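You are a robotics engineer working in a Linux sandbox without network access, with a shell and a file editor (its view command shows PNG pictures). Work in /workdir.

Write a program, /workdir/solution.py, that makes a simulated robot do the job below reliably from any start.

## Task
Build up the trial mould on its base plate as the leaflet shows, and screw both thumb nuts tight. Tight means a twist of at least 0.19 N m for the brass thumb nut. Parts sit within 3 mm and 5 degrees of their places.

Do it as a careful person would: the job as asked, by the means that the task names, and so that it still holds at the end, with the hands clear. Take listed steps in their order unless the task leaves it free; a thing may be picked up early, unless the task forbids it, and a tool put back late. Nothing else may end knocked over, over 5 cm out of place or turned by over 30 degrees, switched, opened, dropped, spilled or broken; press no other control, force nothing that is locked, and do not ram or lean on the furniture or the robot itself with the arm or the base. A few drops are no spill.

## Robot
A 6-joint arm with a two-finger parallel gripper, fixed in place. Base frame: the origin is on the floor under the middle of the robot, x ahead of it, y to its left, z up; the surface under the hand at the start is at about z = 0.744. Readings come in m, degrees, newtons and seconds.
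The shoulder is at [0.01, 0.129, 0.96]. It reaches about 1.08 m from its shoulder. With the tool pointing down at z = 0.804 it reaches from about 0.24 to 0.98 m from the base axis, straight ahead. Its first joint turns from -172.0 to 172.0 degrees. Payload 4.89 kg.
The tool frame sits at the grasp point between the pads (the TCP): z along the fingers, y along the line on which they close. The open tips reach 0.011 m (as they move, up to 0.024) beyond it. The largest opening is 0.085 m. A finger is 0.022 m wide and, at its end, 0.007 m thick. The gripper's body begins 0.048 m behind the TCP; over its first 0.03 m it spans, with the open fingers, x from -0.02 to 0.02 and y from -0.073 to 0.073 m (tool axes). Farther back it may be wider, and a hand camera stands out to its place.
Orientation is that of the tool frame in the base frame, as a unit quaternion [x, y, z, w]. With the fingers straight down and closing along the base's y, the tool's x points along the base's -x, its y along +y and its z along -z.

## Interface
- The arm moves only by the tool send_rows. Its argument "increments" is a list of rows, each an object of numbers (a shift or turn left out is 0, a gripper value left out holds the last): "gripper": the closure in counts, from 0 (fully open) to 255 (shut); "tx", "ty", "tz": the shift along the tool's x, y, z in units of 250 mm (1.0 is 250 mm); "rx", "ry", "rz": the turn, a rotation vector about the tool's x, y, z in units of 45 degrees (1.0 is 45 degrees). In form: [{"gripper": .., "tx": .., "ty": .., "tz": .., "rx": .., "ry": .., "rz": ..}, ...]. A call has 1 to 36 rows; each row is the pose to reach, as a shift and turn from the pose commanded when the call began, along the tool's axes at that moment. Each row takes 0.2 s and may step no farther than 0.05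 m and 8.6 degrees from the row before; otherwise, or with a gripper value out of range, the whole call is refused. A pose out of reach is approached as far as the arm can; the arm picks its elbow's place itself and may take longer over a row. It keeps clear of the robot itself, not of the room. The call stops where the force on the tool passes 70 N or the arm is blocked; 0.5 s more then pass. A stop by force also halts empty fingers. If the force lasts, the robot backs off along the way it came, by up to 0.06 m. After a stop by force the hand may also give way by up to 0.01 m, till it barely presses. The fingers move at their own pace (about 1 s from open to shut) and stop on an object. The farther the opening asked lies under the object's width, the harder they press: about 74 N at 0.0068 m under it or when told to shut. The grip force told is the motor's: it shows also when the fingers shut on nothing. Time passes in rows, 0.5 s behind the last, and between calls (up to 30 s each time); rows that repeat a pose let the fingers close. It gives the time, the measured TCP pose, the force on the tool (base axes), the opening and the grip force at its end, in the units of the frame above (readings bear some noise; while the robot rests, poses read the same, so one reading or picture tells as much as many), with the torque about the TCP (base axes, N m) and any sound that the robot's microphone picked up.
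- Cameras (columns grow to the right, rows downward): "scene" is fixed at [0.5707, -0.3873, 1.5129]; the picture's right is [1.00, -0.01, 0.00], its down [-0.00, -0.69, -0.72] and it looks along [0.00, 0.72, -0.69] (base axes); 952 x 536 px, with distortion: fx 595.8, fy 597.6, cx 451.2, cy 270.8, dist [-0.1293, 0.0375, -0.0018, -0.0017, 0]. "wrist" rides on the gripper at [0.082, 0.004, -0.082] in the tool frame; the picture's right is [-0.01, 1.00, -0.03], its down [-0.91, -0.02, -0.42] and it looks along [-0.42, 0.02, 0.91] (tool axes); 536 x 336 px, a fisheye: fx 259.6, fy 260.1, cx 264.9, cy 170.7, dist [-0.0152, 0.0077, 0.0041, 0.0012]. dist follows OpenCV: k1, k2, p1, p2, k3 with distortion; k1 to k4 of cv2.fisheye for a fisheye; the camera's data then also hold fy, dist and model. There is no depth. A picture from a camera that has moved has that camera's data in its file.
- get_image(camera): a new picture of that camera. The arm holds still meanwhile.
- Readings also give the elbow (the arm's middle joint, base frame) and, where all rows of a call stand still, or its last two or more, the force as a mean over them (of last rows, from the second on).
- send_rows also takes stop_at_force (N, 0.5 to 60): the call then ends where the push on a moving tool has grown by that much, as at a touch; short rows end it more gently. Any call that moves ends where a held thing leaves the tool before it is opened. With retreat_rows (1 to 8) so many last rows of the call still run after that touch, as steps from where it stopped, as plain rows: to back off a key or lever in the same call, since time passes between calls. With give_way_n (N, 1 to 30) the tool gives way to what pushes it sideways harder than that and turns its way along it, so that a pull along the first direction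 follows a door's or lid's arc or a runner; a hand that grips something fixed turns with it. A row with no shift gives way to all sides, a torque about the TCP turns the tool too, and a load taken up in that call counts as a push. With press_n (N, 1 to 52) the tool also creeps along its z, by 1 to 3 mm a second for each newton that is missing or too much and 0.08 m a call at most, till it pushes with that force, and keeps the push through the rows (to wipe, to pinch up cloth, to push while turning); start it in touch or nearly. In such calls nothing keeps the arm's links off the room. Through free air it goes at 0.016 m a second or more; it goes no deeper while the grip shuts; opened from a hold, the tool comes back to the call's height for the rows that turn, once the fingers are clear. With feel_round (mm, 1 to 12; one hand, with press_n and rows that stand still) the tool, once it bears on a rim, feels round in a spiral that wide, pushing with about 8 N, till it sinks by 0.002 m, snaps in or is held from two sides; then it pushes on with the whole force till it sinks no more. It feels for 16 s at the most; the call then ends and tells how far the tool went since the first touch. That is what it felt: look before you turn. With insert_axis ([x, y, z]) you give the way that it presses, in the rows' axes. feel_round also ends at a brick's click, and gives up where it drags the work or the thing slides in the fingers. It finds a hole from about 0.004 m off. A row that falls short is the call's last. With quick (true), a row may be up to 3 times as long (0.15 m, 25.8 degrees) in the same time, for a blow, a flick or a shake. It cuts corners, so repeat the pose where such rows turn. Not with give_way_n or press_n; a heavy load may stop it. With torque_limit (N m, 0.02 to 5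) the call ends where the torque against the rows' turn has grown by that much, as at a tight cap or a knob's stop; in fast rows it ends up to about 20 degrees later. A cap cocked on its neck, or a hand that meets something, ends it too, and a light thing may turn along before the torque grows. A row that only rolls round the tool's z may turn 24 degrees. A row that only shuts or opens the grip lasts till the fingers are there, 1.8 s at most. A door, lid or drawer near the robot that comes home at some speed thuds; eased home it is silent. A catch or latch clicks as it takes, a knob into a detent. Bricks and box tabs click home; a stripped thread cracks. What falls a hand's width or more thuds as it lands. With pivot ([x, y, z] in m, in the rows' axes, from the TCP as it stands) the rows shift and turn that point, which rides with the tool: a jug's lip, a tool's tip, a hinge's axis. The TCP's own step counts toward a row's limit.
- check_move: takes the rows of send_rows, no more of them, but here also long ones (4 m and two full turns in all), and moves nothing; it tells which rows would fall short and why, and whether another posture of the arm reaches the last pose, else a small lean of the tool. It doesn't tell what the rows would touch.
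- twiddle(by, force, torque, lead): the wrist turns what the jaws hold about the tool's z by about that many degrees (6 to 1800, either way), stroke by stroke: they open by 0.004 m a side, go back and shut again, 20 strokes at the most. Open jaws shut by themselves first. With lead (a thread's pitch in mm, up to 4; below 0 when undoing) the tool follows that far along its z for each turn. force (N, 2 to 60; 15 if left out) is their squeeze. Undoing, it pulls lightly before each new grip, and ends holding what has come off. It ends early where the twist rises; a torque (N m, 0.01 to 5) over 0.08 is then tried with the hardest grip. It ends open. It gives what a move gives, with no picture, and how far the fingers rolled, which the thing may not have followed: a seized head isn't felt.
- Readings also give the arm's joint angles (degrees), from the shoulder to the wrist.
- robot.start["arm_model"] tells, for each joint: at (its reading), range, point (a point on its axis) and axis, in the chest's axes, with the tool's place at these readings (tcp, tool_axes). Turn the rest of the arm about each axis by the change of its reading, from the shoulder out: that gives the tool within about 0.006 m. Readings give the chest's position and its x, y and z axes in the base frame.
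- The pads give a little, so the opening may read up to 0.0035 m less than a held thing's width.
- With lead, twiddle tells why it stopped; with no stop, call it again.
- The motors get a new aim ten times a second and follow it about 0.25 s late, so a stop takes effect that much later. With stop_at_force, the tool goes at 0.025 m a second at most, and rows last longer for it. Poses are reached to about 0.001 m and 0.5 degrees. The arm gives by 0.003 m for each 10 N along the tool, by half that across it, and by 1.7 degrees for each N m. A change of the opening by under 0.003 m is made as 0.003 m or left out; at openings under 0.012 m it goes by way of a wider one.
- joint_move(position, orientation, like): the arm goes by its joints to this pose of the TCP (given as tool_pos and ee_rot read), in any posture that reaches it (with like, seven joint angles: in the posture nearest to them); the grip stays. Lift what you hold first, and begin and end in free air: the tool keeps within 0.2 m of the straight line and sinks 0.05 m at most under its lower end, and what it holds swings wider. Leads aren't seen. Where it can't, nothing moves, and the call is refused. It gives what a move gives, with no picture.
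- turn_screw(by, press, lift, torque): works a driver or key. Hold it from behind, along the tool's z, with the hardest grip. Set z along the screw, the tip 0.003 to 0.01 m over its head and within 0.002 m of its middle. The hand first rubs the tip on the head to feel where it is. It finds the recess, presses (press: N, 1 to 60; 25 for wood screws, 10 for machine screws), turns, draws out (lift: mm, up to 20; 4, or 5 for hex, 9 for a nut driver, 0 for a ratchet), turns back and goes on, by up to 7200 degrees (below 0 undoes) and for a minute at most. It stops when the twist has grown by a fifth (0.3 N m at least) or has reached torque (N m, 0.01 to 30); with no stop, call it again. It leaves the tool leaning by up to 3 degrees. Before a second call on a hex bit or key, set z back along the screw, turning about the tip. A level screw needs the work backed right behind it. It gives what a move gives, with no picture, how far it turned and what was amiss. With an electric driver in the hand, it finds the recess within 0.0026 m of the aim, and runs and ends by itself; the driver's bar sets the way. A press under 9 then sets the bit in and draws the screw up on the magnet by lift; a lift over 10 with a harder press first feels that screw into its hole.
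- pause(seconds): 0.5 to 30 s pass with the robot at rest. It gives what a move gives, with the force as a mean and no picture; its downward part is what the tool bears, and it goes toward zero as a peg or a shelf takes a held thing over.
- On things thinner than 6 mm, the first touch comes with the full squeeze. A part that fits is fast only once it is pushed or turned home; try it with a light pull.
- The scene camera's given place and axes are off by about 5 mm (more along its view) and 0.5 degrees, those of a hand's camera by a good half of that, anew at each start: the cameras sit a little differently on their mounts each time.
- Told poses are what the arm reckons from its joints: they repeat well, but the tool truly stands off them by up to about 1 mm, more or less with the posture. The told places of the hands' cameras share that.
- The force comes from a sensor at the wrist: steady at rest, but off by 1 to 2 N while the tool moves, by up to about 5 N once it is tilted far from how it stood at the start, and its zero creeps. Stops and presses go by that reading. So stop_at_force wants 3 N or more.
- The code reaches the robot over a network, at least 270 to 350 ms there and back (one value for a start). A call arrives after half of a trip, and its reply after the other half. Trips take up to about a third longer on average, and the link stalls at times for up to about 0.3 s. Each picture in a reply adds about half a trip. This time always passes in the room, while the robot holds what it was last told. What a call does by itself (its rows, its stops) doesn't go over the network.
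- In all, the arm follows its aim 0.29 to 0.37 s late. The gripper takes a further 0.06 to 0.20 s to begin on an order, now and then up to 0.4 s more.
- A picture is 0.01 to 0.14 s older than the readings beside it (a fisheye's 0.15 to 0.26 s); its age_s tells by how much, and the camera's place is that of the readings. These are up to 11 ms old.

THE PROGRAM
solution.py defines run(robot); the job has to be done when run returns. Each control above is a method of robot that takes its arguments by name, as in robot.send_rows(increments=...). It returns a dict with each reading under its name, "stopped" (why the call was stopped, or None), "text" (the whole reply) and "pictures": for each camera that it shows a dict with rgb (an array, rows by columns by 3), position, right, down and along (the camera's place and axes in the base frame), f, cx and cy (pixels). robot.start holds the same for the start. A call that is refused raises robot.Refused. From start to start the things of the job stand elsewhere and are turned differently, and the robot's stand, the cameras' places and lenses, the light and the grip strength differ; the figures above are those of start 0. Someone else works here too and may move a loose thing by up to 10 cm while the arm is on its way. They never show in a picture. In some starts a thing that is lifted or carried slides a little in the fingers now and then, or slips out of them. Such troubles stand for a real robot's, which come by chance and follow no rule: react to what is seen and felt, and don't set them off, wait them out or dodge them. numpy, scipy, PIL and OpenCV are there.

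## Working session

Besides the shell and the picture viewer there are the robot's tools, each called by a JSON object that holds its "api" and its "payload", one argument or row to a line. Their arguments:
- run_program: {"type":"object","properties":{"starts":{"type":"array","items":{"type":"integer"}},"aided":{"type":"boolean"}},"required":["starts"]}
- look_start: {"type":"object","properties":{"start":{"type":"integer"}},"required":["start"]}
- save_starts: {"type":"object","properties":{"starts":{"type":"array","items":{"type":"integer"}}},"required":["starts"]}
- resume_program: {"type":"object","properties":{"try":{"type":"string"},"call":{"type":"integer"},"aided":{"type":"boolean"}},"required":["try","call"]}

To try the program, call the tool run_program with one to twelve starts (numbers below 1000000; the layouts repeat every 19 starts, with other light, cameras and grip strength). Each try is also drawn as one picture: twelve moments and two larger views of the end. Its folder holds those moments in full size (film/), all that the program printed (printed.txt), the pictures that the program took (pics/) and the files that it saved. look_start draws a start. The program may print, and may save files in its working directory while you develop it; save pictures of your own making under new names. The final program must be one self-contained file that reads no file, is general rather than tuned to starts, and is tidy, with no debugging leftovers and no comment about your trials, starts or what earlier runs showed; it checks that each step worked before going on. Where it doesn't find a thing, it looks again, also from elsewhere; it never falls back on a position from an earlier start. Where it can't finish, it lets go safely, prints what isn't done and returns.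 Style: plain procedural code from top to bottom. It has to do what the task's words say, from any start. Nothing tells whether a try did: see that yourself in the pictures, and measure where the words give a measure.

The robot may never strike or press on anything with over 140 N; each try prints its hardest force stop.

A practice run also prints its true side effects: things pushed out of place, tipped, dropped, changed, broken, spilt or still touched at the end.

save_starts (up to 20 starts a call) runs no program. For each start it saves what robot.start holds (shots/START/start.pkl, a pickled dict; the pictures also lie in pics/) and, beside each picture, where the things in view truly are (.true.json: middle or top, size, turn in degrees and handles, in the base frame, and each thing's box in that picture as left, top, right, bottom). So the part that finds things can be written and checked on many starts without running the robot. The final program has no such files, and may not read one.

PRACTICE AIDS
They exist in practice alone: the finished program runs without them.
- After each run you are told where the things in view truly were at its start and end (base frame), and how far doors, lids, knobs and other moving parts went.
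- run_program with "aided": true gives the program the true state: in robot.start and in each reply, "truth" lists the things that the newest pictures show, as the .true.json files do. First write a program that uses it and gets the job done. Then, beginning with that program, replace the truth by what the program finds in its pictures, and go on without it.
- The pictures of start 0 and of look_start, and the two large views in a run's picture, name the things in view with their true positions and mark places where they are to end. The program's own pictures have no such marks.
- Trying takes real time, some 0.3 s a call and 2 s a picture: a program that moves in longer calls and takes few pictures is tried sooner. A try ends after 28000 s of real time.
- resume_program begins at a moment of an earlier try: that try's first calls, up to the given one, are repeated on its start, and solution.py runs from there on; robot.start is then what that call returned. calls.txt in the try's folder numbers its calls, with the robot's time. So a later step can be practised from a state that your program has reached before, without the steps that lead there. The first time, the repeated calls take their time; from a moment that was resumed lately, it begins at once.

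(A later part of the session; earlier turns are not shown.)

View /workdir/v/ev029.png

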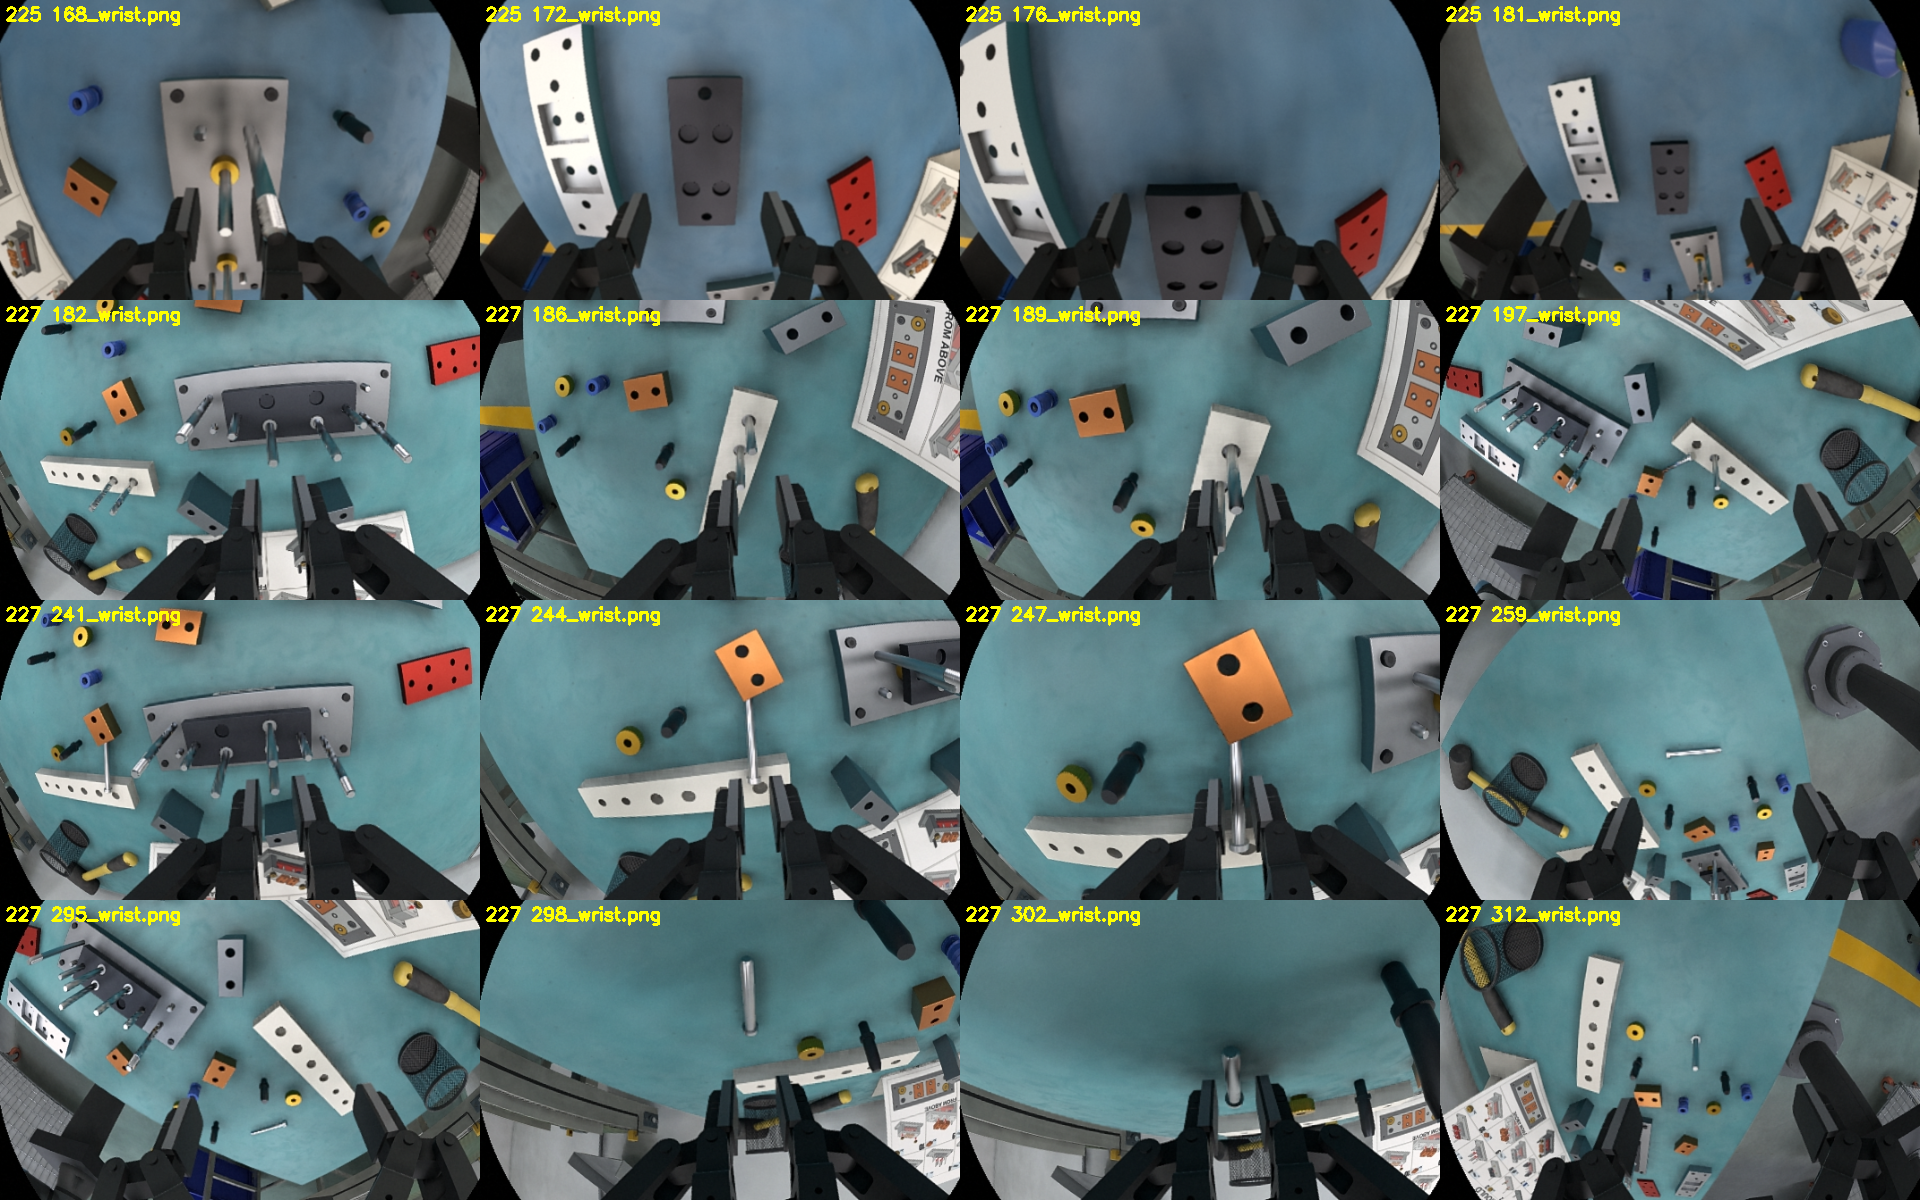

